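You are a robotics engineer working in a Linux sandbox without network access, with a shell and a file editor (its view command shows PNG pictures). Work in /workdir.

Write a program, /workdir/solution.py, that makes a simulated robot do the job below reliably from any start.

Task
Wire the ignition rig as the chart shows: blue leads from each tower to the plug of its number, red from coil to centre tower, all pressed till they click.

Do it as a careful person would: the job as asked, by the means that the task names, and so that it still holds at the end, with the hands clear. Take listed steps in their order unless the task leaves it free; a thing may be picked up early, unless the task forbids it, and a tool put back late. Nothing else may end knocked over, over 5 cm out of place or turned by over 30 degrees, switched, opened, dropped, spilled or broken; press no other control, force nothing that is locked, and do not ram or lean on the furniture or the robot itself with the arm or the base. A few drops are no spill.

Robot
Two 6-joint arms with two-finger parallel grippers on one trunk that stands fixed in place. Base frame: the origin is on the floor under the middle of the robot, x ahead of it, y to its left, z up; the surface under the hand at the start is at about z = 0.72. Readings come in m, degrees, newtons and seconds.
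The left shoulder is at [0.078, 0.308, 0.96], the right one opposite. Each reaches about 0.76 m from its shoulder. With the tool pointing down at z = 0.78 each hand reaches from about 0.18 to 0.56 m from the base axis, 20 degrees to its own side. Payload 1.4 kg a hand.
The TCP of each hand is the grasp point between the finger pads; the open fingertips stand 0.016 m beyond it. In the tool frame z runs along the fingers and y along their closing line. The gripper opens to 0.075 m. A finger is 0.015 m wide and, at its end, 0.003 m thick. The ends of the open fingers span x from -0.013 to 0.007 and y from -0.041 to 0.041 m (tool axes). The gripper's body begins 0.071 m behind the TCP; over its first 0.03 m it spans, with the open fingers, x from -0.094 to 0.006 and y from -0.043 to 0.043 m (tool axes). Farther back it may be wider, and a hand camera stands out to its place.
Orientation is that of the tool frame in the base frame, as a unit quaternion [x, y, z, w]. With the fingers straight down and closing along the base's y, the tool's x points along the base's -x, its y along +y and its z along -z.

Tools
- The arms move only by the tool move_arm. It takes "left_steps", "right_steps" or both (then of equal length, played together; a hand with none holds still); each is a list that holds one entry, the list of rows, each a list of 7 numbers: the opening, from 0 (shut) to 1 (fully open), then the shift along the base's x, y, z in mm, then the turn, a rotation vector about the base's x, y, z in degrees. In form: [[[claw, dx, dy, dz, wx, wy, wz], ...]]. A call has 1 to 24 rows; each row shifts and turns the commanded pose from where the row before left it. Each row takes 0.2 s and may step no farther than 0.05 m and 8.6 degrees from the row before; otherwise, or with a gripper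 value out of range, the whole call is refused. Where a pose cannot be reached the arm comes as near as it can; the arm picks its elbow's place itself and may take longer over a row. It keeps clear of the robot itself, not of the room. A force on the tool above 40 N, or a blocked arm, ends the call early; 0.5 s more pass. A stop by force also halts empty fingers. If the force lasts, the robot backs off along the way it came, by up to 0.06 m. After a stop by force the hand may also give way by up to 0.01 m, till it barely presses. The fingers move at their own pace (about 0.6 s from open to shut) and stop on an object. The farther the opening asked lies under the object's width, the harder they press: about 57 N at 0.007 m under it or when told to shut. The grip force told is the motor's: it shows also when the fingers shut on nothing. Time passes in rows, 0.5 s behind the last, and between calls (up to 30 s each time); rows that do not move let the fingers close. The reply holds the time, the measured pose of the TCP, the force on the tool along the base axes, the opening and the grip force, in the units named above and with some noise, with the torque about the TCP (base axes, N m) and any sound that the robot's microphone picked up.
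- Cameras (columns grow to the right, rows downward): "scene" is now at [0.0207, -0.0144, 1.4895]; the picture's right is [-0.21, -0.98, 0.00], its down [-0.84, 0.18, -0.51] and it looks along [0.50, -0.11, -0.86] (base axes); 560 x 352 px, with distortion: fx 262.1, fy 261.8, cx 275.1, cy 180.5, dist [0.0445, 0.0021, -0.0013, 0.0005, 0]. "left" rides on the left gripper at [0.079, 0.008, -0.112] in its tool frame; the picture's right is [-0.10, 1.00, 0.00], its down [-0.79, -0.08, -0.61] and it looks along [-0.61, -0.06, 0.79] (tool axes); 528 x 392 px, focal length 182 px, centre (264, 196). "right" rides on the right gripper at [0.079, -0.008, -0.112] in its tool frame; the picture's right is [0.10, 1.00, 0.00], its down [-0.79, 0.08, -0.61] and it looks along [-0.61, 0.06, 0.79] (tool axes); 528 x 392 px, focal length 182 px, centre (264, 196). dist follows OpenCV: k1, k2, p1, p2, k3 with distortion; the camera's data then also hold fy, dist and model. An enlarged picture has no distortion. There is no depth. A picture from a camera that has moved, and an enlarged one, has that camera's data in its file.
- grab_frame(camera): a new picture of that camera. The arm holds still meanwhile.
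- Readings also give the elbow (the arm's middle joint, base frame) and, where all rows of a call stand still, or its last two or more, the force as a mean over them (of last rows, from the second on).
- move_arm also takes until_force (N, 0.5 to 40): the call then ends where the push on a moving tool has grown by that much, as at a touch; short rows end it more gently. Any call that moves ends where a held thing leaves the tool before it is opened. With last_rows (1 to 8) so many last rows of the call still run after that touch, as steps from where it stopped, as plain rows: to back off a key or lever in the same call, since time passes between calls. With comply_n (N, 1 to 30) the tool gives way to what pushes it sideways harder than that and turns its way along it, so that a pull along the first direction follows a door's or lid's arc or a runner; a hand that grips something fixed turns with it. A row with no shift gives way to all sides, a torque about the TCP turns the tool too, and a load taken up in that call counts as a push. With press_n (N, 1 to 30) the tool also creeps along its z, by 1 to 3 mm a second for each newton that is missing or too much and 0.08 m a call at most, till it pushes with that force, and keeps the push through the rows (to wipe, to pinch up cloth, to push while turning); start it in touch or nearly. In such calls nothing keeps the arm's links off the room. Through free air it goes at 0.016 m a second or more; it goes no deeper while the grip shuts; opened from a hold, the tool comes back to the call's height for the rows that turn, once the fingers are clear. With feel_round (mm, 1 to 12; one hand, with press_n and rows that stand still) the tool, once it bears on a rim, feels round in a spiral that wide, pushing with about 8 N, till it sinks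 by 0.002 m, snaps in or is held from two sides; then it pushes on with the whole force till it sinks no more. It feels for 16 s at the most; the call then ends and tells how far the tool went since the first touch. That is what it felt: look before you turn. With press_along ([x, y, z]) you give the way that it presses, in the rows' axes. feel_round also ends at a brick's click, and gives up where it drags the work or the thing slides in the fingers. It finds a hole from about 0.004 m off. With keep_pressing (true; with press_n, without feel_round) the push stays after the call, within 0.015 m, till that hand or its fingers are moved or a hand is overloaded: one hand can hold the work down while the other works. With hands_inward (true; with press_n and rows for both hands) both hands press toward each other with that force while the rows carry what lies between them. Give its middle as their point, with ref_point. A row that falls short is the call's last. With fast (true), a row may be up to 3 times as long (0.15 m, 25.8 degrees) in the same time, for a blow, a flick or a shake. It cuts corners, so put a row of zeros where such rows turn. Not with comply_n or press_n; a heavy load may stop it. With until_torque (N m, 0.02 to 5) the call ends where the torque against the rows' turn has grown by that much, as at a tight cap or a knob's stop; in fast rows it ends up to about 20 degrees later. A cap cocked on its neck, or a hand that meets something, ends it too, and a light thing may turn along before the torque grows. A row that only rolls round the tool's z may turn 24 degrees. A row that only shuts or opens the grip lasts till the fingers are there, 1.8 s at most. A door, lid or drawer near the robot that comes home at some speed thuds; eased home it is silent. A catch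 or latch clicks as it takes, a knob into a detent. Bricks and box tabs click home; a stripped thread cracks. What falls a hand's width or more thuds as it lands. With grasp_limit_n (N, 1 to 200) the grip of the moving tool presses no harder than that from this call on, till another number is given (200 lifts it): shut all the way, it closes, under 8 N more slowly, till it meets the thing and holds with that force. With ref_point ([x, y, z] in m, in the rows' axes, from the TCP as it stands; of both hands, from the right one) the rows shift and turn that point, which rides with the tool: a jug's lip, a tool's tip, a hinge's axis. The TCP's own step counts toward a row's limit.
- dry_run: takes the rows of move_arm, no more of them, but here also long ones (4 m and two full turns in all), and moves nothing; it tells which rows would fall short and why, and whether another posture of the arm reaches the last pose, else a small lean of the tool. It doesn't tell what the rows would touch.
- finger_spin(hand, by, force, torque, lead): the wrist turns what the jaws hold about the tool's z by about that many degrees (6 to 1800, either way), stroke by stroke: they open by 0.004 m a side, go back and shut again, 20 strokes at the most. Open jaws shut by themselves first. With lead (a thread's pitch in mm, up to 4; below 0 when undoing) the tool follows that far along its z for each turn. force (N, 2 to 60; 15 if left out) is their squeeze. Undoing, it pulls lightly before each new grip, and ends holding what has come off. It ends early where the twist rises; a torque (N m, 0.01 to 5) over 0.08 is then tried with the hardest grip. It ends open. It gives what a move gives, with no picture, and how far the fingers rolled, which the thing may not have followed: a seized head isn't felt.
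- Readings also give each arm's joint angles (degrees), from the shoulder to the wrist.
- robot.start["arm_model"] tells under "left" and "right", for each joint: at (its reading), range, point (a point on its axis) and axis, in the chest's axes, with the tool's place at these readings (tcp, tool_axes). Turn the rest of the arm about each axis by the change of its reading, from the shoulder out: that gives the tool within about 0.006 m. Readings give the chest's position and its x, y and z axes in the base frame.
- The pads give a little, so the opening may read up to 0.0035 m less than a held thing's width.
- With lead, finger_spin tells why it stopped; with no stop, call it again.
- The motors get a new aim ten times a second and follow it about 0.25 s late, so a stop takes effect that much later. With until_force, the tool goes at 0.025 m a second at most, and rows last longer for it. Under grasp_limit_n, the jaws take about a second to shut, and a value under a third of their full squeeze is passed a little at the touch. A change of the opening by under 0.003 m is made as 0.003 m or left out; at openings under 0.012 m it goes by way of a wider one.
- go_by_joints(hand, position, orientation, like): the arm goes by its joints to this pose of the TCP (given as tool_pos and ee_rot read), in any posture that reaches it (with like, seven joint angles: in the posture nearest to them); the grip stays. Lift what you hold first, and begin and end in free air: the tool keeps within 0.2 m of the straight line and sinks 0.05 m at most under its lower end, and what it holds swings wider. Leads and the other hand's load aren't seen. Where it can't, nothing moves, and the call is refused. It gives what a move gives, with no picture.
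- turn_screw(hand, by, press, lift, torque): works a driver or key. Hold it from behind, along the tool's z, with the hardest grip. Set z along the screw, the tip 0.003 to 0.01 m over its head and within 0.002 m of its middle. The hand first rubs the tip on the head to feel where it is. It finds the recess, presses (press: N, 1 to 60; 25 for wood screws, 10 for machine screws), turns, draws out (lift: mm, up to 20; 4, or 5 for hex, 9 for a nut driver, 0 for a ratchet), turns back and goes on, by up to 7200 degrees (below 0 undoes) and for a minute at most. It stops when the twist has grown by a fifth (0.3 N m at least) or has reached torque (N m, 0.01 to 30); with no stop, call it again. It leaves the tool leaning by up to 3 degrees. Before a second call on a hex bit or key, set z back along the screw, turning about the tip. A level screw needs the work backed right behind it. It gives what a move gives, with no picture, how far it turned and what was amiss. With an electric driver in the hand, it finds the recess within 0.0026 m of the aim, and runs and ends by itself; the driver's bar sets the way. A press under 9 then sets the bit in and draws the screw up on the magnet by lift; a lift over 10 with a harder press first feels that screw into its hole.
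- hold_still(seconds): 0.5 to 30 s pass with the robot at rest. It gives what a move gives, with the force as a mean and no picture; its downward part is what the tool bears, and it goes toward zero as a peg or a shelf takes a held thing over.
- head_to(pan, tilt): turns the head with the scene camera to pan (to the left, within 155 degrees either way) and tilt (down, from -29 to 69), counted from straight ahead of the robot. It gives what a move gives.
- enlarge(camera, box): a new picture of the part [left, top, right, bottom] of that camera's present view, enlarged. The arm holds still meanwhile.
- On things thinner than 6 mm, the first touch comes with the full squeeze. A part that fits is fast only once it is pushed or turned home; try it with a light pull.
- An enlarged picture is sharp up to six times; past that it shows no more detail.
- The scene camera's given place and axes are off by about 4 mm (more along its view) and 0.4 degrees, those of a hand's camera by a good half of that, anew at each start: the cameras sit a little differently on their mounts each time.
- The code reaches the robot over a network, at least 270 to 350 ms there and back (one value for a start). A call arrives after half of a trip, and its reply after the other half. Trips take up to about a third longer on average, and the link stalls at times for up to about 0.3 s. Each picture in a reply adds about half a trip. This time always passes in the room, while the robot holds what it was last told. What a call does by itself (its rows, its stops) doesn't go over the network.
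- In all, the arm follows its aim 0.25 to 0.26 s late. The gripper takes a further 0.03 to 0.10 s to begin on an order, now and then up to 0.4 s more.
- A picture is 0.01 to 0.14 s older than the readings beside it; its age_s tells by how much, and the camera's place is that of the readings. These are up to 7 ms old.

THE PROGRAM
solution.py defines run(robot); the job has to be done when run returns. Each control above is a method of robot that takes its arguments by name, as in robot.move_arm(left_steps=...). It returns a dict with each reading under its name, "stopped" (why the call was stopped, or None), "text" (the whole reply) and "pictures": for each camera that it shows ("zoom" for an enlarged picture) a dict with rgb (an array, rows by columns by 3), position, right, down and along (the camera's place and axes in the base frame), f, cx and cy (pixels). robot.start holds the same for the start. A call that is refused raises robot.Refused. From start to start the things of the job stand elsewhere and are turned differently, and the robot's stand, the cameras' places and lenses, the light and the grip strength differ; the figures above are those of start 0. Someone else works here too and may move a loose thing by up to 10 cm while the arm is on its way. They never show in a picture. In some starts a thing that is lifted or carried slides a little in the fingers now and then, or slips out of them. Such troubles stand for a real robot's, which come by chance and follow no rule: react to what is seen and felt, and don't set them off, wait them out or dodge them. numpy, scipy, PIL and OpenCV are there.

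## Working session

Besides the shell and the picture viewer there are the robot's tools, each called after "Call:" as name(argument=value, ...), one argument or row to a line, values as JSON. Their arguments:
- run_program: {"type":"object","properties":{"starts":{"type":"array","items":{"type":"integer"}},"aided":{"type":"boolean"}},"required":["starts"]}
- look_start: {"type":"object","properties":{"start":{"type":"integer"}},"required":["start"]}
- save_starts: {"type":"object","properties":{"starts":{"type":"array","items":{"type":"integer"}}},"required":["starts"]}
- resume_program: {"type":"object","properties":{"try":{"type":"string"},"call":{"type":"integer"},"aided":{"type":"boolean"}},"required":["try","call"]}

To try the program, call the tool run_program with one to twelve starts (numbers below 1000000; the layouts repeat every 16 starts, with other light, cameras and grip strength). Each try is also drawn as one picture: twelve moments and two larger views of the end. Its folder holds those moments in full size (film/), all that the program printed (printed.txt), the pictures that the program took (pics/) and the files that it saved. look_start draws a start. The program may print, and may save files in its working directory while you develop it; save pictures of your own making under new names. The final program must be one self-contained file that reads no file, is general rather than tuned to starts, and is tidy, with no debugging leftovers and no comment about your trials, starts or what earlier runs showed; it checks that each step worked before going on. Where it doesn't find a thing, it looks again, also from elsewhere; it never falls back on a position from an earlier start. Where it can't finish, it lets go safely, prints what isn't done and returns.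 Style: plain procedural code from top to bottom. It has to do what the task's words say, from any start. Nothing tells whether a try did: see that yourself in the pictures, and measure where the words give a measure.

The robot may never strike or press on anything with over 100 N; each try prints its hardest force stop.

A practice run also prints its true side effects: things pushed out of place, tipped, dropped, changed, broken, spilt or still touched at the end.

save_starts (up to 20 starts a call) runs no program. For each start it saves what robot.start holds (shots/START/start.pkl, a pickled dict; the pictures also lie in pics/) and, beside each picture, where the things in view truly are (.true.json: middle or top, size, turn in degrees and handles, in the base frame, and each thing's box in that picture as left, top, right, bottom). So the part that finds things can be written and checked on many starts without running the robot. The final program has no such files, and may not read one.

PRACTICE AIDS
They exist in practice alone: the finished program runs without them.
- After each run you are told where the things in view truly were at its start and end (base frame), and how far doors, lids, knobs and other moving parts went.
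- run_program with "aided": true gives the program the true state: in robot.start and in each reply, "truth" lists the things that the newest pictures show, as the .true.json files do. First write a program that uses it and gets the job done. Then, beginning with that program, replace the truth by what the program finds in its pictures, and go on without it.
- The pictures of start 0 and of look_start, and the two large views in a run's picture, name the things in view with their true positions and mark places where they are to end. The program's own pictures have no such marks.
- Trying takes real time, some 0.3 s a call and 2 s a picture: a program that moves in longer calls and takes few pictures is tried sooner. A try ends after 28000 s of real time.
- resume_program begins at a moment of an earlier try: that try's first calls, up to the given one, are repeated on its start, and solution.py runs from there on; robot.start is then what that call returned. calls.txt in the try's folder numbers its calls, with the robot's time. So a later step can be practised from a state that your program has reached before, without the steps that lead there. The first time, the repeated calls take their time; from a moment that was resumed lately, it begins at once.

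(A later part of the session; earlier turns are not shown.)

```bash
cd /workdir && cat src/p1_head.py src/p2_cam.py
```

```text
"""Wire the ignition rig: six blue leads from tower to plug, the red one from coil to centre tower.

For each lead one hand lifts it off the bench by its cable. The other hand takes a dangling boot
along its pin, the first hand then takes the second boot likewise, and each hand presses its boot
into its socket. Lengths are in metres and angles in radians unless said otherwise.
"""
from itertools import combinations, permutations
from types import SimpleNamespace

import cv2
import numpy as np
from scipy import ndimage
from scipy.optimize import least_squares
from scipy.spatial import cKDTree
from scipy.spatial.transform import Rotation

cv2.setNumThreads(1)

# ---------------------------------------------------------------- the robot

SIDE = {"left": 1.0, "right": -1.0}
OTHER = {"left": "right", "right": "left"}
JOINT_LOW = np.radians([-100, -88, 22, -88, 2, -118])
JOINT_HIGH = np.radians([100, 118, 170, 88, 178, 118])
TCP_FROM_WRIST = np.array([0.044, 0.0, 0.1663])
FULL_OPENING = 0.075
UP = np.array([0.0, 0.0, 1.0])
# Balls that wrap a finger: x, y (outward from its pad), z, radius.
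FINGER_BALLS = np.array([
    [0.001, 0.0015, 0.0125, 0.0037], [-0.004, 0.0015, 0.0125, 0.0037],
    [0.001, 0.003, 0.004, 0.005], [-0.008, 0.003, 0.004, 0.005],
    [0.000, 0.004, -0.007, 0.007], [-0.013, 0.004, -0.007, 0.007],
    [-0.002, 0.006, -0.021, 0.009], [-0.020, 0.006, -0.021, 0.009],
    [-0.005, 0.009, -0.038, 0.012], [-0.033, 0.009, -0.038, 0.012],
    [-0.008, 0.012, -0.058, 0.015], [-0.041, 0.012, -0.058, 0.015], [-0.074, 0.012, -0.062, 0.015]])
# Balls that wrap the gripper's body, its motors, the camera and its bracket (tool frame).
HAND_BALLS = np.array(
    [[x, y, -0.085, 0.018] for x in (-0.009, -0.044, -0.079) for y in (-0.028, 0.0, 0.028)]
    + [[-0.044, 0.0, z, 0.034] for z in (-0.115, -0.145, -0.175)]
    + [[0.088, 0.0, -0.123, 0.021], [0.052, 0.0, -0.126, 0.013], [0.018, 0.0, -0.126, 0.013]])

# ---------------------------------------------------------------- the bench, in the rig's frame
# The origin is on the floor under the cap's middle and x points at the coil.

TABLE_Z = 0.72
SOCKETS = {"centre tower": (0.0, 0.0, 0.845), "coil": (0.118, 0.0, 0.833)}
for _place, _number in enumerate((1, 4, 2, 5, 3, 6)):  # the firing order, clockwise
    _angle = np.radians(-30 - 60 * _place)
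    SOCKETS["tower %d" % _number] = (0.042 * np.cos(_angle), 0.042 * np.sin(_angle), 0.825)
    SOCKETS["plug %d" % _number] = (0.075 - 0.075 * ((_number - 1) % 3), -0.12 if _number < 4 else 0.12, 0.789)
SOCKETS = {name: np.array(place) for name, place in SOCKETS.items()}
RACK_HOLES = np.array([[x, y, 0.742] for x in (-0.109, 0.211)
                       for y in (0.301, 0.263, 0.225, 0.187, -0.187, -0.225, -0.263)])
LANDMARKS = np.vstack([list(SOCKETS.values()), RACK_HOLES])
TABLE = (-0.167, 0.55, -0.335, 1.3)
# Boxes (x from, x to, y from, y to, top) and upright cylinders (x, y, radius, top).
BOXES = np.array([
    TABLE + (TABLE_Z,), (-0.12, 0.152, -0.15, 0.15, 0.728),
    (-0.112, 0.098, 0.098, 0.142, 0.762), (-0.112, 0.098, -0.142, -0.098, 0.762),
    (-0.122, -0.096, 0.171, 0.317, 0.742), (0.198, 0.224, 0.171, 0.317, 0.742),
    (-0.122, -0.096, -0.279, -0.171, 0.742), (0.198, 0.224, -0.279, -0.171, 0.742),
    (-0.092, -0.05, -0.02, 0.02, 0.765),
    (-0.12, 0.18, 0.355, 0.48, 0.725), (-0.11, 0.17, 0.37, 0.47, 0.76),
    (-0.14, 0.18, 0.5, 1.3, 0.85), (0.19, 0.55, 0.45, 1.3, 0.93), (0.27, 0.55, 0.47, 1.3, 1.1)])
CYLINDERS = np.array([(0.0, 0.0, 0.06, 0.798), (0.0, 0.0, 0.045, 0.806), (0.118, 0.0, 0.027, 0.812)]
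                     + [(x, y, 0.0095, z) for x, y, z in SOCKETS.values()])
CHART_LEAN = 0.22
CHART_HEIGHT = 0.34

S = SimpleNamespace()  # all that the program knows about the present run


# ---------------------------------------------------------------- geometry

def unit(v):
    v = np.asarray(v, float)
    return v / np.maximum(np.linalg.norm(v, axis=-1, keepdims=True), 1e-12)


def norm(v):
    return np.linalg.norm(v, axis=-1)


def dot(a, b):
    return (np.asarray(a) * b).sum(-1)


def turn(axis, angle):
    """Rotation matrices about the coordinate axis 0, 1 or 2."""
    angle = np.asarray(angle, float)
    i, j = (axis + 1) % 3, (axis + 2) % 3
    R = np.zeros(angle.shape + (3, 3))
    R[..., axis, axis] = 1
    R[..., i, i] = R[..., j, j] = np.cos(angle)
    R[..., j, i] = np.sin(angle)
    R[..., i, j] = -R[..., j, i]
    return R


def rotation(vector):
    return Rotation.from_rotvec(vector).as_matrix()


def rotvec(R):
    return Rotation.from_matrix(R).as_rotvec()


def pose(R, p):
    R, p = np.asarray(R, float), np.asarray(p, float)
    T = np.zeros(np.broadcast_shapes(R.shape[:-2], p.shape[:-1]) + (4, 4))
    T[..., :3, :3], T[..., :3, 3], T[..., 3, 3] = R, p, 1
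    return T


def frame(z, x, p):
    """Pose at p with the given z axis and with its x axis as near to x as can be."""
    z = unit(z)
    x = unit(x - dot(x, z)[..., None] * z)
    x, z = np.broadcast_arrays(x, z)
    return pose(np.stack([x, np.cross(z, x), z], -1), p)


def inverse(T):
    R = np.swapaxes(T[..., :3, :3], -1, -2)
    return pose(R, -(R @ T[..., :3, 3:])[..., 0])


def carry(T, points):
    """Points given in the frame T, expressed in the frame that T is given in."""
    points = np.asarray(points, float)
    if points.ndim == 1:
        return T[..., :3, :3] @ points + T[..., :3, 3]
    return points @ np.swapaxes(T[..., :3, :3], -1, -2) + T[..., None, :3, 3]


def shifted(T, shift):
    return pose(T[..., :3, :3], T[..., :3, 3] + shift)


def nudge(six):
    return pose(rotation(six[3:]), six[:3])


def heading(angle):
    return np.stack([np.cos(angle), np.sin(angle), np.zeros_like(angle)], -1)


def arm_chain(hand, q):
    """Tool pose, and the places of shoulder, elbow, wrist and wrist motor, for joint angles q."""
    s = SIDE[hand]
    R = turn(2, -s * q[..., 0])
    shoulder = np.array([0.06, 0.3 * s, 0.96]) + R @ [0.02, 0, 0]
    R = R @ turn(1, q[..., 1])
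    elbow = shoulder + R @ [0, 0, 0.264]
    R = R @ turn(1, q[..., 2] - np.pi / 2)
    wrist = elbow + R @ [0.245, 0, 0.06]
    R = R @ turn(1, q[..., 3])
    centre = wrist + R @ [0.074, 0, 0]
    motor = centre + R @ [0, 0, 0.05]
    R = R @ turn(2, s * (q[..., 4] - np.pi / 2)) @ turn(0, -s * q[..., 5]) @ turn(1, np.pi / 2)
    return pose(R, centre + R @ TCP_FROM_WRIST), shoulder, elbow, wrist, motor


def forward(hand, q):
    return arm_chain(hand, q)[0]


def gravity_load(hand, q):
    """Rough torques (N m) that the arm's own weight puts on its joints."""
    T, _, elbow, wrist, motor = arm_chain(hand, q[..., None, :] + 1e-4 * np.eye(7, 6))
    energy = 9.8 * (1.25 * elbow + 0.7 * wrist + 0.35 * motor + carry(T, [-0.024, 0, -0.12]))[..., 2]
    return (energy[..., 6:] - energy[..., :6]) / 1e-4


def joints_for(hand, T):
    """Joint angles that put the tool at T; NaN where it is out of reach."""
    s = SIDE[hand]
    R = T[..., :3, :3]
    w = T[..., :3, 3] - R @ TCP_FROM_WRIST - [0.06, 0.3 * s, 0.96]
    bearing = np.arctan2(w[..., 1], w[..., 0])
    M = turn(2, -bearing) @ R @ turn(1, -np.pi / 2)
    yaw = np.arcsin(np.clip(M[..., 1, 0], -1, 1))
    pitch = np.arctan2(-M[..., 2, 0], M[..., 0, 0])
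    roll = np.arctan2(-M[..., 1, 2], M[..., 1, 1])
    out = np.hypot(w[..., 0], w[..., 1]) - 0.02 - 0.074 * np.cos(pitch)
    up = w[..., 2] + 0.074 * np.sin(pitch)
    upper, fore = 0.264, np.hypot(0.245, 0.06)
    c = (out ** 2 + up ** 2 - upper ** 2 - fore ** 2) / (2 * upper * fore)
    bend = np.arccos(np.where(np.abs(c) <= 1, c, np.nan))
    q2 = np.arctan2(out, up) - np.arctan2(fore * np.sin(bend), upper + fore * np.cos(bend))
    q3 = bend + np.arctan2(0.06, 0.245)
    return np.stack([-s * bearing, q2, q3, pitch - q2 - q3 + np.pi / 2, np.pi / 2 + s * yaw, -s * roll], -1)


def joint_room(hand, q):
    """How far the true joint angles q are from the nearest end stop; negative where out of reach."""
    read = q - S.calibration[OFFSETS[hand]]
    return np.nan_to_num(np.minimum(read - JOINT_LOW, JOINT_HIGH - read).min(-1), nan=-9.0)


# ---------------------------------------------------------------- clearances

def hand_balls(opening):
    finger = FINGER_BALLS + [0, opening / 2, 0, 0]
    return np.vstack([finger, finger * [1, -1, 1, 1], HAND_BALLS])


def arm_balls(hand, q, opening):
    """Centres and radii of balls that wrap hand and arm; the fingers come first."""
    T, shoulder, elbow, wrist, motor = arm_chain(hand, q)
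    balls = hand_balls(opening)
    links = [motor, wrist] + [elbow + t * (wrist - elbow) for t in (0.75, 0.5, 0.25, 0.0)]
    links += [shoulder + t * (elbow - shoulder) for t in (0.7, 0.4)]
    centres = np.concatenate([carry(T, balls[:, :3]), np.stack(links, -2)], -2)
    return centres, np.r_[balls[:, 3], 0.042, 0.048, 0.045, 0.045, 0.05, 0.06, 0.05, 0.05]


def box_distance(dx, dy, dz):
    outside = np.sqrt(np.maximum(dx, 0) ** 2 + np.maximum(dy, 0) ** 2 + np.maximum(dz, 0) ** 2)
    return outside + np.minimum(np.maximum(np.maximum(dx, dy), dz), 0)


def bench_distance(points):
    """Signed distance from base-frame points to the bench and all that stands on it."""
    x, y, z = np.moveaxis(to_rig(points).astype(np.float32), -1, 0)
    d = np.full(x.shape, 1.0, np.float32)
    for x0, x1, y0, y1, top in BOXES.astype(np.float32):
        d = np.minimum(d, box_distance(np.maximum(x0 - x, x - x1), np.maximum(y0 - y, y - y1), z - top))
    near = (np.abs(x - 0.02) < 0.22) & (np.abs(y) < 0.22) & (z < 0.96)
    xn, yn, zn = x[near][:, None], y[near][:, None], z[near][:, None]
    posts = np.vstack([CYLINDERS] + [np.r_[SOCKETS[name][:2], 0.009, SOCKETS[name][2] + 0.025] for name in S.plugged])
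    radial = np.hypot(xn - posts[:, 0], yn - posts[:, 1]) - posts[:, 2]
    d[near] = np.minimum(d[near], box_distance(radial, -1.0, zn - posts[:, 3]).min(-1))
    cx, cy, yaw, half = S.chart
    ahead = (x - cx) * np.cos(yaw) + (y - cy) * np.sin(yaw)
    aside = (y - cy) * np.cos(yaw) - (x - cx) * np.sin(yaw)
    front = (z - TABLE_Z) * np.sin(CHART_LEAN) - ahead * np.cos(CHART_LEAN)
    return np.minimum(d, box_distance(front, np.abs(aside) - half, z - TABLE_Z - CHART_HEIGHT))


def trunk_distance(points):
    """Signed distance to the plate that carries the arms and to the camera's mast."""
    x, y, z = np.moveaxis(points, -1, 0)
    plate = box_distance(np.abs(x - 0.035) - 0.12, np.abs(y) - 0.41, np.abs(z - 0.86) - 0.04)
    return np.minimum(plate, np.hypot(x + 0.03, y) - 0.08)


def room_gaps(hand, q, opening):
    """Gap between each ball of the arm and the fixed things."""
    centres, radii = arm_balls(hand, q, opening)
    d = np.minimum(bench_distance(centres), trunk_distance(centres)) - radii
    d[..., -2:] = np.maximum(d[..., -2:], 0.05)
    own = norm(centres[..., :-8, None, :] - centres[..., None, -2:, :]).min(-1) - radii[:-8] - 0.045
    d[..., :-8] = np.minimum(d[..., :-8], own)
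    return d


def arms_gap(hand, q, opening, other_q, other_opening):
    """Smallest gap between the two arms, both where they are and where the robot reads them to be."""
    gaps = []
    for part in (0, 1):
        a, ra = arm_balls(hand, q - part * S.calibration[OFFSETS[hand]], opening)
        b, rb = arm_balls(OTHER[hand], other_q - part * S.calibration[OFFSETS[OTHER[hand]]], other_opening)
        square = dot(a, a)[..., :, None] + dot(b, b)[..., None, :] - 2 * a @ np.swapaxes(b, -1, -2)
        gaps.append((np.sqrt(np.maximum(square, 0)) - ra[:, None] - rb).min((-1, -2)))
    return np.minimum(*gaps)


def sight_gap(eye, target, centres, radii):
    """By how much the balls miss the line of sight from eye to target."""
    eye, span = np.asarray(eye)[..., None, :], (np.asarray(target) - eye)[..., None, :]
    t = np.clip(dot(centres - eye, span) / dot(span, span), 0, 1)
    return (norm(centres - eye - t[..., None] * span) - radii).min(-1)


# ---------------------------------------------------------------- cameras and calibration
# The calibration holds the rig's place (x, y, z, yaw), the scene camera's mounting error, and for
# each arm its joints' offsets, how they give under load, and its camera's mounting error.

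SCENE_PART = slice(4, 10)
OFFSETS = {"left": slice(10, 16), "right": slice(28, 34)}
GIVE = {"left": slice(16, 22), "right": slice(34, 40)}
MOUNT_PART = {"left": slice(22, 28), "right": slice(40, 46)}
USUAL_GIVE = np.array([0.0, 0.0012, 0.001, 0.006, 0.009, 0.005])
CALIBRATION_SPREAD = np.r_[0.05, 0.05, 0.002, 0.1, 0.004, 0.004, 0.006, [0.006] * 3,
                           np.tile(np.r_[[0.011] * 3, [0.03] * 3, 0.4 * USUAL_GIVE + 1e-5, [0.0025] * 3, [0.004] * 3], 2)]
SCENE_PLAY = np.r_[[0.0002] * 3, [0.0003] * 3]
JOINT_PLAY = np.array([0.003, 0.002, 0.002, 0.0026, 0.0026, 0.003])
MOUNT = {hand: frame([-0.6094, -0.06 * s, 0.7906], np.array([-0.098 * s, 0.9952, 0.0]), [0.0795, 0.0078 * s, -0.1116])
         for hand, s in SIDE.items()}


def rig_pose(calibration=None):
    c = S.calibration if calibration is None else calibration
    return pose(turn(2, c[3]), c[:3])


def to_rig(points):
    T = rig_pose()
    return (points - T[:3, 3]) @ T[:3, :3]


def socket_place(name):
    return carry(rig_pose(), SOCKETS[name])


def mount(hand, calibration=None):
    c = S.calibration if calibration is None else calibration
    return MOUNT[hand] @ nudge(c[MOUNT_PART[hand]])


def joint_error(hand, load, calibration):
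    return calibration[OFFSETS[hand]] + (USUAL_GIVE + calibration[GIVE[hand]]) * load


def camera_pose(view, calibration, play=np.zeros(6)):
    if view.camera == "scene":
        return view.told @ nudge(calibration[SCENE_PART] + play)
    q = view.joints + joint_error(view.camera, view.load, calibration) + play
    return forward(view.camera, q) @ mount(view.camera, calibration)


def make_view(camera, picture):
    """A picture with its camera's data; view.T is the calibrated pose of the camera."""
    told = frame(picture["along"], np.asarray(picture["right"], float), picture["position"])
    view = SimpleNamespace(camera=camera, rgb=np.asarray(picture["rgb"]), told=told, f=picture["f"],
                           centre=np.array([picture["cx"], picture["cy"]], float))
    view.size = np.array(view.rgb.shape[1::-1])
    view.slack = 0.0012 if camera == "scene" else 0.003
    if camera != "scene":
        view.joints = joints_for(camera, told @ inverse(MOUNT[camera]))
        view.load = gravity_load(camera, view.joints)
    view.T = camera_pose(view, S.calibration)
    return view


def project(view, points, T=None):
    T = view.T if T is None else T
    local = (np.asarray(points, float) - T[:3, 3]) @ T[:3, :3]
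    return view.centre + view.f * local[..., :2] / np.maximum(local[..., 2:], 1e-3)


def depth(view, points):
    return (points - view.T[:3, 3]) @ view.T[:3, 2]


def rays(view, pixels):
    flat = (np.asarray(pixels, float) - view.centre) / view.f
    return unit(np.concatenate([flat, np.ones(flat.shape[:-1] + (1,))], -1) @ view.T[:3, :3].T)


def at_height(view, pixels, z):
    d = rays(view, pixels)
    return view.T[:3, 3] + d * (z - view.T[2, 3]) / np.minimum(d[..., 2:], -1e-3)


def inside(view, pixels, border=0):
    return ((pixels >= border) & (pixels <= view.size - 1 - border)).all(-1)


def sample(image, pixels, outside=0.0):
    """Bilinear samples of a float32 image at an array of pixel positions."""
    flat = np.asarray(pixels, np.float32).reshape(-1, 2)
    count = len(flat)
    flat = np.vstack([flat, np.zeros((1024 - count % 1024, 2), np.float32)]).reshape(-1, 1024, 2)
    got = cv2.remap(image, flat, None, cv2.INTER_LINEAR, borderValue=(outside,) * 4)
    return got.reshape((-1,) + image.shape[2:])[:count].reshape(np.shape(pixels)[:-1] + image.shape[2:])


def camera_now(camera):
    if camera == "scene":
        return S.scene.told @ nudge(S.calibration[SCENE_PART])
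    return tool(camera) @ mount(camera)


def look(camera, points, margin, most=6.0):
    """An enlarged picture that holds the points with a margin around them."""
    whole = S.scene if camera == "scene" else S.hand_view
    points = np.reshape(points, (-1, 3))
    T = camera_now(camera)
    pixels = np.clip(project(whole, points, T), 0, whole.size)
    pad = margin * whole.f / np.maximum((points - T[:3, 3]) @ T[:3, 2], 0.05)[:, None]
    low, high = (pixels - pad).min(0), (pixels + pad).max(0)
    size = whole.size * np.clip(((high - low) / whole.size).max(), 1 / most, 1.0)
    corner = np.clip((low + high - size) / 2, 0, whole.size - size)
    box = [int(round(v)) for v in np.r_[corner, corner + size]]
    view = make_view(camera, call("enlarge", camera=camera, box=box)["pictures"]["zoom"])
    view.scale = view.f / max(depth(view, points).mean(), 0.05)  # pixels to the metre
    if camera != "scene":  # the camera's place is newer than the arm's last reading
        S.read[camera] = view.told @ inverse(MOUNT[camera])
    return view


def in_sight(camera, point):
    """Whether a camera has the point in its picture, with no part of the robot in the way."""
    whole, T = S.scene if camera == "scene" else S.hand_view, camera_now(camera)
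    eye = T[:3, 3] + 0.04 * unit(point - T[:3, 3])
    clear = all(sight_gap(eye, point, *arm_balls(hand, joints(hand), opening(hand))) > 0 for hand in SIDE)
    return clear and dot(point - eye, T[:3, 2]) > 0 and inside(whole, project(whole, point, T), 12)


def dark_holes(view):
    """Dark ellipses in a picture, as rows of x, y and longer diameter in pixels."""
    grey = cv2.GaussianBlur(view.rgb.max(2).astype(np.float32), (0, 0), 0.6)
    groups = []
    for level in (28, 36, 46, 58, 72, 88, 105, 125, 150, 175):
        contours, tree = cv2.findContours((grey < level).astype(np.uint8), cv2.RETR_CCOMP, cv2.CHAIN_APPROX_NONE)
        for k, contour in enumerate(contours):
            if tree[0, k, 3] >= 0 or not 8 <= len(contour) <= 330:
                continue
            (x, y), (a, b), _ = cv2.fitEllipse(contour)
            if not (min(a, b) >= max(3, 0.3 * max(a, b)) and 0.9 < cv2.contourArea(contour) / (np.pi * a * b / 4) < 1.1):
                continue
            same = [g for g in groups if abs(g[0][0] - x) + abs(g[0][1] - y) < 0.3 * g[0][2] + 1]
            if same:
                same[0].append((x, y, max(a, b) + 1))
            else:
                groups.append([(x, y, max(a, b) + 1)])
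    return np.array([g[len(g) // 2] for g in groups if len(g) >= 2]).reshape(-1, 3)


def pair_up(pixels, holes, tolerance):
    """Indices of the expected pixels that have a hole near them, and of those holes."""
    d = norm(pixels[:, None] - holes[None, :, :2])
    near = np.flatnonzero(d.min(1) < tolerance)
    return near, d.argmin(1)[near]


def slopes(function, x, step=1e-5):
    value = function(x)
    return value, np.stack([(function(x + step * e) - value) / step for e in np.eye(len(x))], -1)


def update_calibration(measure, noise, extra_spread):
    """Iterated Kalman update; measure(calibration, extra) gives residuals that should vanish."""
    count = len(S.calibration)
    prior = np.r_[S.calibration, 0 * extra_spread]
    P = np.diag(np.r_[np.zeros(count), extra_spread ** 2])
    P[:count, :count] = S.covariance
    x = prior.copy()
    for _ in range(3):
        r, J = slopes(lambda v: measure(v[:count], v[count:]), x)
        innovation = J @ P @ J.T + noise ** 2 * np.eye(len(r))
        gain = np.linalg.solve(innovation, J @ P).T
        surprise = J @ (x - prior) - r
        x = prior + gain @ surprise
    if surprise @ np.linalg.solve(innovation, surprise) > 4 * len(r) + 40:
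        return None
    S.calibration = x[:count]
    P = (P - gain @ J @ P)[:count, :count]
    S.covariance = (P + P.T) / 2
    return x[count:]


def register(view, search=0.02, least=5):
    """Match the rig's holes in a picture, refine the calibration and pin the picture's pose to the rig."""
    holes = dark_holes(view)
    marks = carry(rig_pose(), LANDMARKS)
    expected = project(view, marks)
    if len(holes) < least:
        return False
    best = (np.array([], int),) * 2
    for k in np.flatnonzero(inside(view, expected, -search * view.f)):
        for hole in holes[norm(holes[:, :2] - expected[k]) < search * view.f]:
            seen, aimed = rays(view, hole[:2]), rays(view, expected[k])
            for roll in (0.0,) if search < 0.05 else (0.0, -0.03, 0.03, -0.06, 0.06):
                T = pose(rotation(np.cross(seen, aimed) + roll * aimed) @ view.T[:3, :3], view.T[:3, 3])
                pairs = pair_up(project(view, marks, T), holes, min(0.015, search / 2) * view.f)
                if len(pairs[0]) > len(best[0]):
                    best = pairs
    i, j = best
    leeway = search * np.r_[[0.1] * 3, [0.5] * 3]
    for tolerance in (0.01 * view.f + 1, 0.003 * view.f + 1, 1.2):
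        if len(i) < least:
            return False
        fit = least_squares(lambda e: np.r_[(project(view, marks[i], view.T @ nudge(e)) - holes[j, :2]).ravel() / 0.4,
                                            e / leeway], np.zeros(6), loss="soft_l1", x_scale=0.01)
        i, j = pair_up(project(view, marks, view.T @ nudge(fit.x)), holes, tolerance)
    if len(i) < least:
        return False

    def measure(calibration, play):
        T = camera_pose(view, calibration, play)
        return (project(view, carry(rig_pose(calibration), LANDMARKS[i]), T) - holes[j, :2]).ravel()

    play = update_calibration(measure, 0.35, SCENE_PLAY if view.camera == "scene" else JOINT_PLAY)
    if play is not None:
        view.T, view.slack = camera_pose(view, S.calibration, play), 0.0008
    return play is not None


def rig_guess(view):
    """The rig's x, y and yaw that explain the most holes of a scene picture, and how many they are."""
    holes = dark_holes(view)
    towers = np.array([place for name, place in SOCKETS.items() if name.startswith("tower")])
    tops = at_height(view, holes[:, :2], towers[0, 2])
    best = (0, None)
    for a, b in permutations(range(len(holes)), 2):
        seen = tops[b] - tops[a]
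        if a > b or norm(seen) > 0.09:
            continue
        for m, n in permutations(range(6), 2):
            known = towers[n] - towers[m]
            if abs(norm(seen) - norm(known)) < 0.003:
                yaw = (np.arctan2(seen[1], seen[0]) - np.arctan2(known[1], known[0]) + np.pi) % (2 * np.pi) - np.pi
                place = np.r_[(tops[a] - turn(2, yaw) @ towers[m])[:2], 0.0, yaw]
                count = len(pair_up(project(view, carry(rig_pose(place), LANDMARKS)), holes, 0.007 * view.f)[0])
                if count > best[0] and abs(yaw) < np.pi / 2:
                    best = (count, place)
    return best


def find_rig():
    """Find the rig by its brown cap and the pattern of its holes, and aim the head at it."""
    pan, tilt = S.last["head pan, tilt"]
    for aim in ((pan, tilt), (0, 58), (35, 55), (-35, 55)):
        point_head(*aim)
        view = S.scene
        r, g, b = np.moveaxis(view.rgb.astype(np.float32), -1, 0)
        places = at_height(view, np.stack(np.meshgrid(*map(np.arange, view.size)), -1), 0.8)
        brown = (r > 1.6 * g) & (r > 1.7 * b) & (r > 40) & (norm(places[..., :2] - [0.3, 0]) < 0.45)
        density = cv2.GaussianBlur(brown.astype(np.float32), (0, 0), 0.025 * view.f)
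        for _ in range(3):
            cap = places[np.unravel_index(density.argmax(), density.shape)]
            density[norm(places - cap) < 0.1] = 0
            close = look("scene", cap, 0.15)
            count, place = rig_guess(close)
            if count < 10:
                continue
            S.calibration[:4] = place
            middle = carry(rig_pose(), [0.03, 0.02, 0.85]) - view.T[:3, 3]
            point_head(np.degrees(np.arctan2(middle[1], middle[0])), np.degrees(np.arctan2(-middle[2], norm(middle[:2]))))
            if register(look("scene", carry(rig_pose(), LANDMARKS[:14]), 0.025), 0.03, 8):
                register(look("scene", carry(rig_pose(), LANDMARKS), 0.025))
                return True
    return False


def point_head(pan, tilt):
    call("head_to", pan=float(pan), tilt=float(np.clip(tilt, -29, 69)))
    S.scene = make_view("scene", call("grab_frame", camera="scene")["pictures"]["scene"])


def viewing_poses(hand, target, near, far, rise=(0.55, 1.0), count=6000):
    """Random joint angles, clear of everything, from which the hand's camera sees the target past its fingers."""
    up = S.random.uniform(*rise, (count, 1))
    away = heading(S.random.uniform(0, 2 * np.pi, count)) * np.sqrt(1 - up * up) + up * UP
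    eye = target + away * S.random.uniform(near, far, (count, 1))
    sight = frame(-away, S.random.normal(size=(count, 3)), eye)
    sight = sight @ pose(turn(0, -S.random.uniform(0.38, 0.52, count)), np.zeros(3))
    q = joints_for(hand, sight @ inverse(mount(hand)))
    q = q[joint_room(hand, q) > 0.08][:400]
    clear = room_gaps(hand, q, FULL_OPENING).min(-1) > 0.055
    return q[clear & (arms_gap(hand, q, FULL_OPENING, joints(OTHER[hand]), FULL_OPENING) > 0.05)]


def calibrate_arm(hand):
    """Look at the rig from postures that differ as much as they can."""
    target = carry(rig_pose(), [0.02, 0.0, 0.81])
    options = viewing_poses(hand, target, 0.22, 0.4)
    visited, good = [joints(hand)], 0
    for _ in range(10):
        if good >= 6 or not len(options):
            break
        novelty = np.min([norm((options - q) * [1, 1, 1, 1, 1, 0.7]) for q in visited], 0)
        q = options[novelty.argmax()]
        visited.append(q)
        if travel({hand: q}):
            view = look(hand, carry(rig_pose(), LANDMARKS[:14]), 0.03)
            good += register(view, 0.16 if good < 2 else 0.06, 7)
    return good >= 3
```

```bash
cd /workdir && cat src/p3_move.py
```

```text
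# ---------------------------------------------------------------- moving

USUAL_REST = np.radians([-40.0, -20.0, 100.0, 60.0, 90.0, 0.0])


def take_readings(reply):
    S.last = reply
    S.read = {hand: pose(Rotation.from_quat(reply[hand + "_ee_rot"]).as_matrix(), reply[hand + "_tool_pos"]) for hand in SIDE}


def call(name, **arguments):
    reply = getattr(S.robot, name)(**arguments)
    if "time_s" in reply:
        take_readings(reply)
    S.clicks += "snap" in str(reply.get("heard"))
    S.pops += "pop" in str(reply.get("heard"))
    return reply


def read_pose(hand):
    return S.read[hand]


def joints(hand):
    """The true joint angles of an arm."""
    q = joints_for(hand, read_pose(hand))
    if np.isnan(q).any():
        q = np.radians(S.last[hand + "_joint angles"])[[0, 1, 3, 4, 5, 6]]
    return q + joint_error(hand, gravity_load(hand, q), S.calibration)


def tool(hand):
    """The true pose of a hand's tool."""
    return forward(hand, joints(hand))


def opening(hand):
    return S.last[hand + "_opening"]


def as_read(hand, q):
    """The tool's pose as the robot reads it at the true joint angles q."""
    return forward(hand, q - joint_error(hand, gravity_load(hand, q - S.calibration[OFFSETS[hand]]), S.calibration))


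def play(paths, origin=None, **options):
    """Send each hand through its list of poses (as read), one to a row. Gives the reason for a stop, or None.

    The rows start from the measured pose, or from origin where the robot is known to aim elsewhere.
    """
    length = max(len(path) for path in paths.values())
    steps = {}
    for hand, path in paths.items():
        poses = np.array([read_pose(hand) if origin is None else origin] + list(path) + [path[-1]] * (length - len(path)))
        shifts = np.diff(poses[:, :3, 3], axis=0) * 1000
        turns = np.degrees(rotvec(poses[1:, :3, :3] @ np.swapaxes(poses[:-1, :3, :3], -1, -2)))
        claw = np.full((length, 1), np.clip(S.claw[hand] / FULL_OPENING, 0, 1))
        steps[hand + "_steps"] = np.hstack([claw, shifts, turns])
    parts = 1 + np.max([np.maximum(norm(rows[:, 1:4]) / 45, norm(rows[:, 4:]) / 8) for rows in steps.values()], 0).astype(int)
    for key, rows in steps.items():
        steps[key] = np.repeat(np.c_[rows[:, 0], rows[:, 1:] / parts[:, None]], parts, 0).round(4).tolist()
    for first in range(0, parts.sum(), 24):
        reply = call("move_arm", **{key: [rows[first:first + 24]] for key, rows in steps.items()}, **options)
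        if reply["stopped"]:
            return reply["stopped"]
    return None


def stay(hand, rows=1, **options):
    return play({hand: [read_pose(hand)] * rows}, **options)


def wait(seconds):
    call("hold_still", seconds=max(0.5, seconds))


def set_grip(hand, width, **options):
    S.claw[hand] = width
    stay(hand, **options)


def eased(count):
    """Fractions of a way for so many rows, slow at both ends."""
    t = np.arange(1, count + 1) / count
    return 0.4 * t + 0.6 * t * t * (3 - 2 * t)


def between(A, B, fractions):
    """Poses on the straight way from A to B."""
    t = np.asarray(fractions)[:, None]
    return pose(rotation(t * rotvec(B[:3, :3] @ A[:3, :3].T)) @ A[:3, :3], A[:3, 3] + t * (B[:3, 3] - A[:3, 3]))


def glide(goals, speed=0.1, **options):
    """Move the tools in straight lines to true poses."""
    ways = {hand: (read_pose(hand), as_read(hand, joints_for(hand, T))) for hand, T in goals.items()}
    if any(np.isnan(B).any() for _, B in ways.values()):
        return "out of reach"
    count = max(max(norm(B[:3, 3] - A[:3, 3]) / (0.2 * speed), norm(rotvec(B[:3, :3] @ A[:3, :3].T)) / min(0.1, 1.2 * speed))
                for A, B in ways.values())
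    return play({hand: between(A, B, eased(int(count) + 1)) for hand, (A, B) in ways.items()}, **options)


def settle(hand, T, point=np.zeros(3), tolerance=0.001, tries=4):
    """Correct the aim until a point of the tool has come to rest where the true pose T has it."""
    goal = as_read(hand, joints_for(hand, T))
    if np.isnan(goal).any():
        return False
    for attempt in range(tries + 1):
        now = read_pose(hand)
        shift, twist = carry(goal, point) - carry(now, point), rotvec(goal[:3, :3] @ now[:3, :3].T)
        if norm(shift) < tolerance and norm(twist) < 0.035:
            return True
        if attempt == tries or norm(shift) > 0.03 or norm(twist) > 0.25:
            return False
        R = rotation(0.5 * twist) @ now[:3, :3]
        if play({hand: [pose(R, carry(now, point) + 0.7 * shift - R @ point)]}):
            return False


def reach_for(hand, q, places, point=np.zeros(3)):
    """The joint angles q with shoulder and elbow changed so that a point of the tool comes to the places."""
    q = q.copy()
    for _ in range(4):
        p = carry(forward(hand, q[:, None] + 1e-4 * np.eye(4, 6) * [1, 1, 1, 0, 0, 0]), point)
        J = (p[:, :3] - p[:, 3:]) / 1e-4
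        q[:, :3] += np.linalg.solve(J @ np.swapaxes(J, 1, 2) + 1e-4 * np.eye(3), J @ (places - p[:, 3])[..., None])[..., 0]
    return q


def way_points(way, step, straight):
    """Configurations of both arms (rows of 2 x 6 angles) on a way through the given ones."""
    pieces = [np.linspace(a, b, int(np.abs(b - a).max() / step) + 2) for a, b in zip(way, way[1:])]
    for piece in pieces if straight else []:
        for k, hand in enumerate(SIDE):
            piece[:, k] = reach_for(hand, piece[:, k], np.linspace(*forward(hand, piece[[0, -1], k])[:, :3, 3], len(piece)))
    return np.concatenate([pieces[0][:1]] + [piece[1:] for piece in pieces])


def strand_gap(hand, q, width):
    """Gap between an arm and the cables that are already plugged."""
    if not len(S.strands):
        return np.ones(q.shape[:-1])
    centres, radii = arm_balls(hand, q, width)
    return (cKDTree(S.strands).query(centres, distance_upper_bound=0.12)[0].clip(max=1) - radii).min(-1)


def way_lack(way, moving, extra):
    """How much room a way of both arms lacks, beyond what its two ends lack."""
    q = way_points(way, 0.07, extra is not None)
    width = {hand: max(opening(hand), S.claw[hand]) for hand in SIDE}
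    gaps = [1.5 * (arms_gap("left", q[:, 0], width["left"], q[:, 1], width["right"]) - 0.03)]
    for k, hand in enumerate(SIDE):
        if hand in moving:
            gaps.append(room_gaps(hand, q[:, k], width[hand]).min(-1) - 0.035)
            gaps.append(strand_gap(hand, q[:, k], width[hand]) - 0.02)
            gaps.append(0.2 * np.minimum(joint_room(hand, q[:, k]), q[:, k, 2] - 0.3) - 0.005)
    if extra:
        gaps += list(extra(dict(zip(SIDE, (q[:, 0], q[:, 1])))))
    gaps, gone = np.array(gaps), np.r_[0, np.cumsum(np.abs(np.diff(q, axis=0)).max((1, 2)))]
    allowed = np.minimum(0, np.minimum(gaps[:, :1] + 0.05 * gone, gaps[:, -1:] + 0.05 * (gone[-1] - gone)))
    lack = np.maximum(allowed - gaps - 0.004, 0)
    return lack.max() + lack.sum(0).mean()


def find_way(start, end, moving, extra):
    """Configurations of both arms that lead from start to end with the least lack of room; None if that is too much."""
    free = np.array([[hand in moving] for hand in SIDE])
    best = trial = (way_lack([start, end], moving, extra), [start, end])
    for attempt in range(600):
        if best[0] <= 0.00002 * max(attempt - 50, 0):
            break
        phase = attempt % 150
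        if phase < 35 or len(trial[1]) == 2:
            spread = 0.1 + 0.014 * min(phase, 35)
            vias = [start + (t + S.random.normal(0, spread / 3, (2, 1))) * (end - start) - [0, spread, spread / 2, 0, 0, 0]
                    + S.random.normal(0, spread, (2, 6)) for t in ((0.5,) if attempt < 14 else (0.25, 0.75))]
        else:
            vias = [q + S.random.normal(0, S.random.uniform(0.05, 0.35), (2, 6)) * (S.random.random((2, 6)) < 0.4) for q in trial[1][1:-1]]
        way = [start] + [np.where(free, np.clip(q, JOINT_LOW + 0.1, JOINT_HIGH - 0.1), start) for q in vias] + [end]
        lack = way_lack(way, moving, extra)
        if lack < trial[0] or phase == 0:
            trial = (lack, way)
        best = min(best, trial, key=lambda found: found[0])
    say('   way', attempt, round(best[0], 3)) if attempt > 60 else 0
    return best[1] if best[0] < 0.02 else None


def travel(goals, speed=0.2, extra=None, **options):
    """Move to true joint angles on a way that keeps clear of things.

    With a load, extra(q) gives its gaps, and the TCPs go in straight pieces.
    """
    start = np.array([joints(hand) for hand in SIDE])
    end = np.array([goals.get(hand, start[k]) for k, hand in enumerate(SIDE)])
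    way = None if np.isnan(end).any() else find_way(start, end, goals, extra)
    if way is None:
        return False
    q = way_points(way, 0.005, extra is not None)
    poses = {hand: as_read(hand, q[:, k]) for k, hand in enumerate(SIDE) if hand in goals}
    cost = np.max([np.maximum(norm(np.diff(T[:, :3, 3], axis=0)) / (0.2 * min(speed, 0.17)),
                              norm(rotvec(T[1:, :3, :3] @ np.swapaxes(T[:-1, :3, :3], -1, -2))) / min(0.1, 0.8 * speed))
                   for T in poses.values()], 0)
    cost = np.r_[0, np.cumsum(cost)]
    rows = np.minimum(np.searchsorted(cost, eased(int(cost[-1]) + 2) * cost[-1] - 1e-9), len(q) - 1)
    return not play({hand: T[rows] for hand, T in poses.items()}, **options)


def choose_rests():
    """For each arm a high posture that leaves the scene camera a free view of the bench."""
    bench = carry(rig_pose(), [[x, y, 0.73] for x in (-0.14, 0.05, 0.3) for y in np.arange(-0.33, 0.4, 0.06)])
    for hand in SIDE:
        q = np.clip(USUAL_REST + S.random.normal(0, 0.3, (400, 6)) * [1.3, 0.6, 1, 1, 0.5, 0], JOINT_LOW + 0.15, JOINT_HIGH - 0.15)
        q = q[(room_gaps(hand, q, FULL_OPENING).min(-1) > 0.045) & (q[:, 1] > -0.65)]
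        centres, radii = arm_balls(hand, q, FULL_OPENING)
        gap = sight_gap(camera_now("scene")[:3, 3], bench, centres[:, None], radii).min(-1)
        S.rest[hand] = q[(np.minimum(gap, 0.02) - 0.02 * norm(q - USUAL_REST)).argmax()]


def rest(*hands):
    return all([travel({hand: S.rest[hand]}) for hand in hands if norm(joints(hand) - S.rest[hand]) > 0.1])


def begin(robot):
    S.robot = robot
    take_readings(robot.start)
    S.random = np.random.default_rng(0)
    S.calibration = np.zeros(len(CALIBRATION_SPREAD))
    S.calibration[0] = 0.5
    S.covariance = np.diag(CALIBRATION_SPREAD ** 2)
    S.claw = {hand: FULL_OPENING for hand in SIDE}
    S.rest = {hand: USUAL_REST for hand in SIDE}
    S.hand_view = make_view("left", robot.start["pictures"]["left"])
    S.chart = (0.23, 0.0, 0.0, 0.3)
    S.plugged = {}
    S.held = {}
    S.clicks = S.pops = 0
    S.missed = []
    S.plugged_lines = []
    S.strands = np.zeros((0, 3))
```

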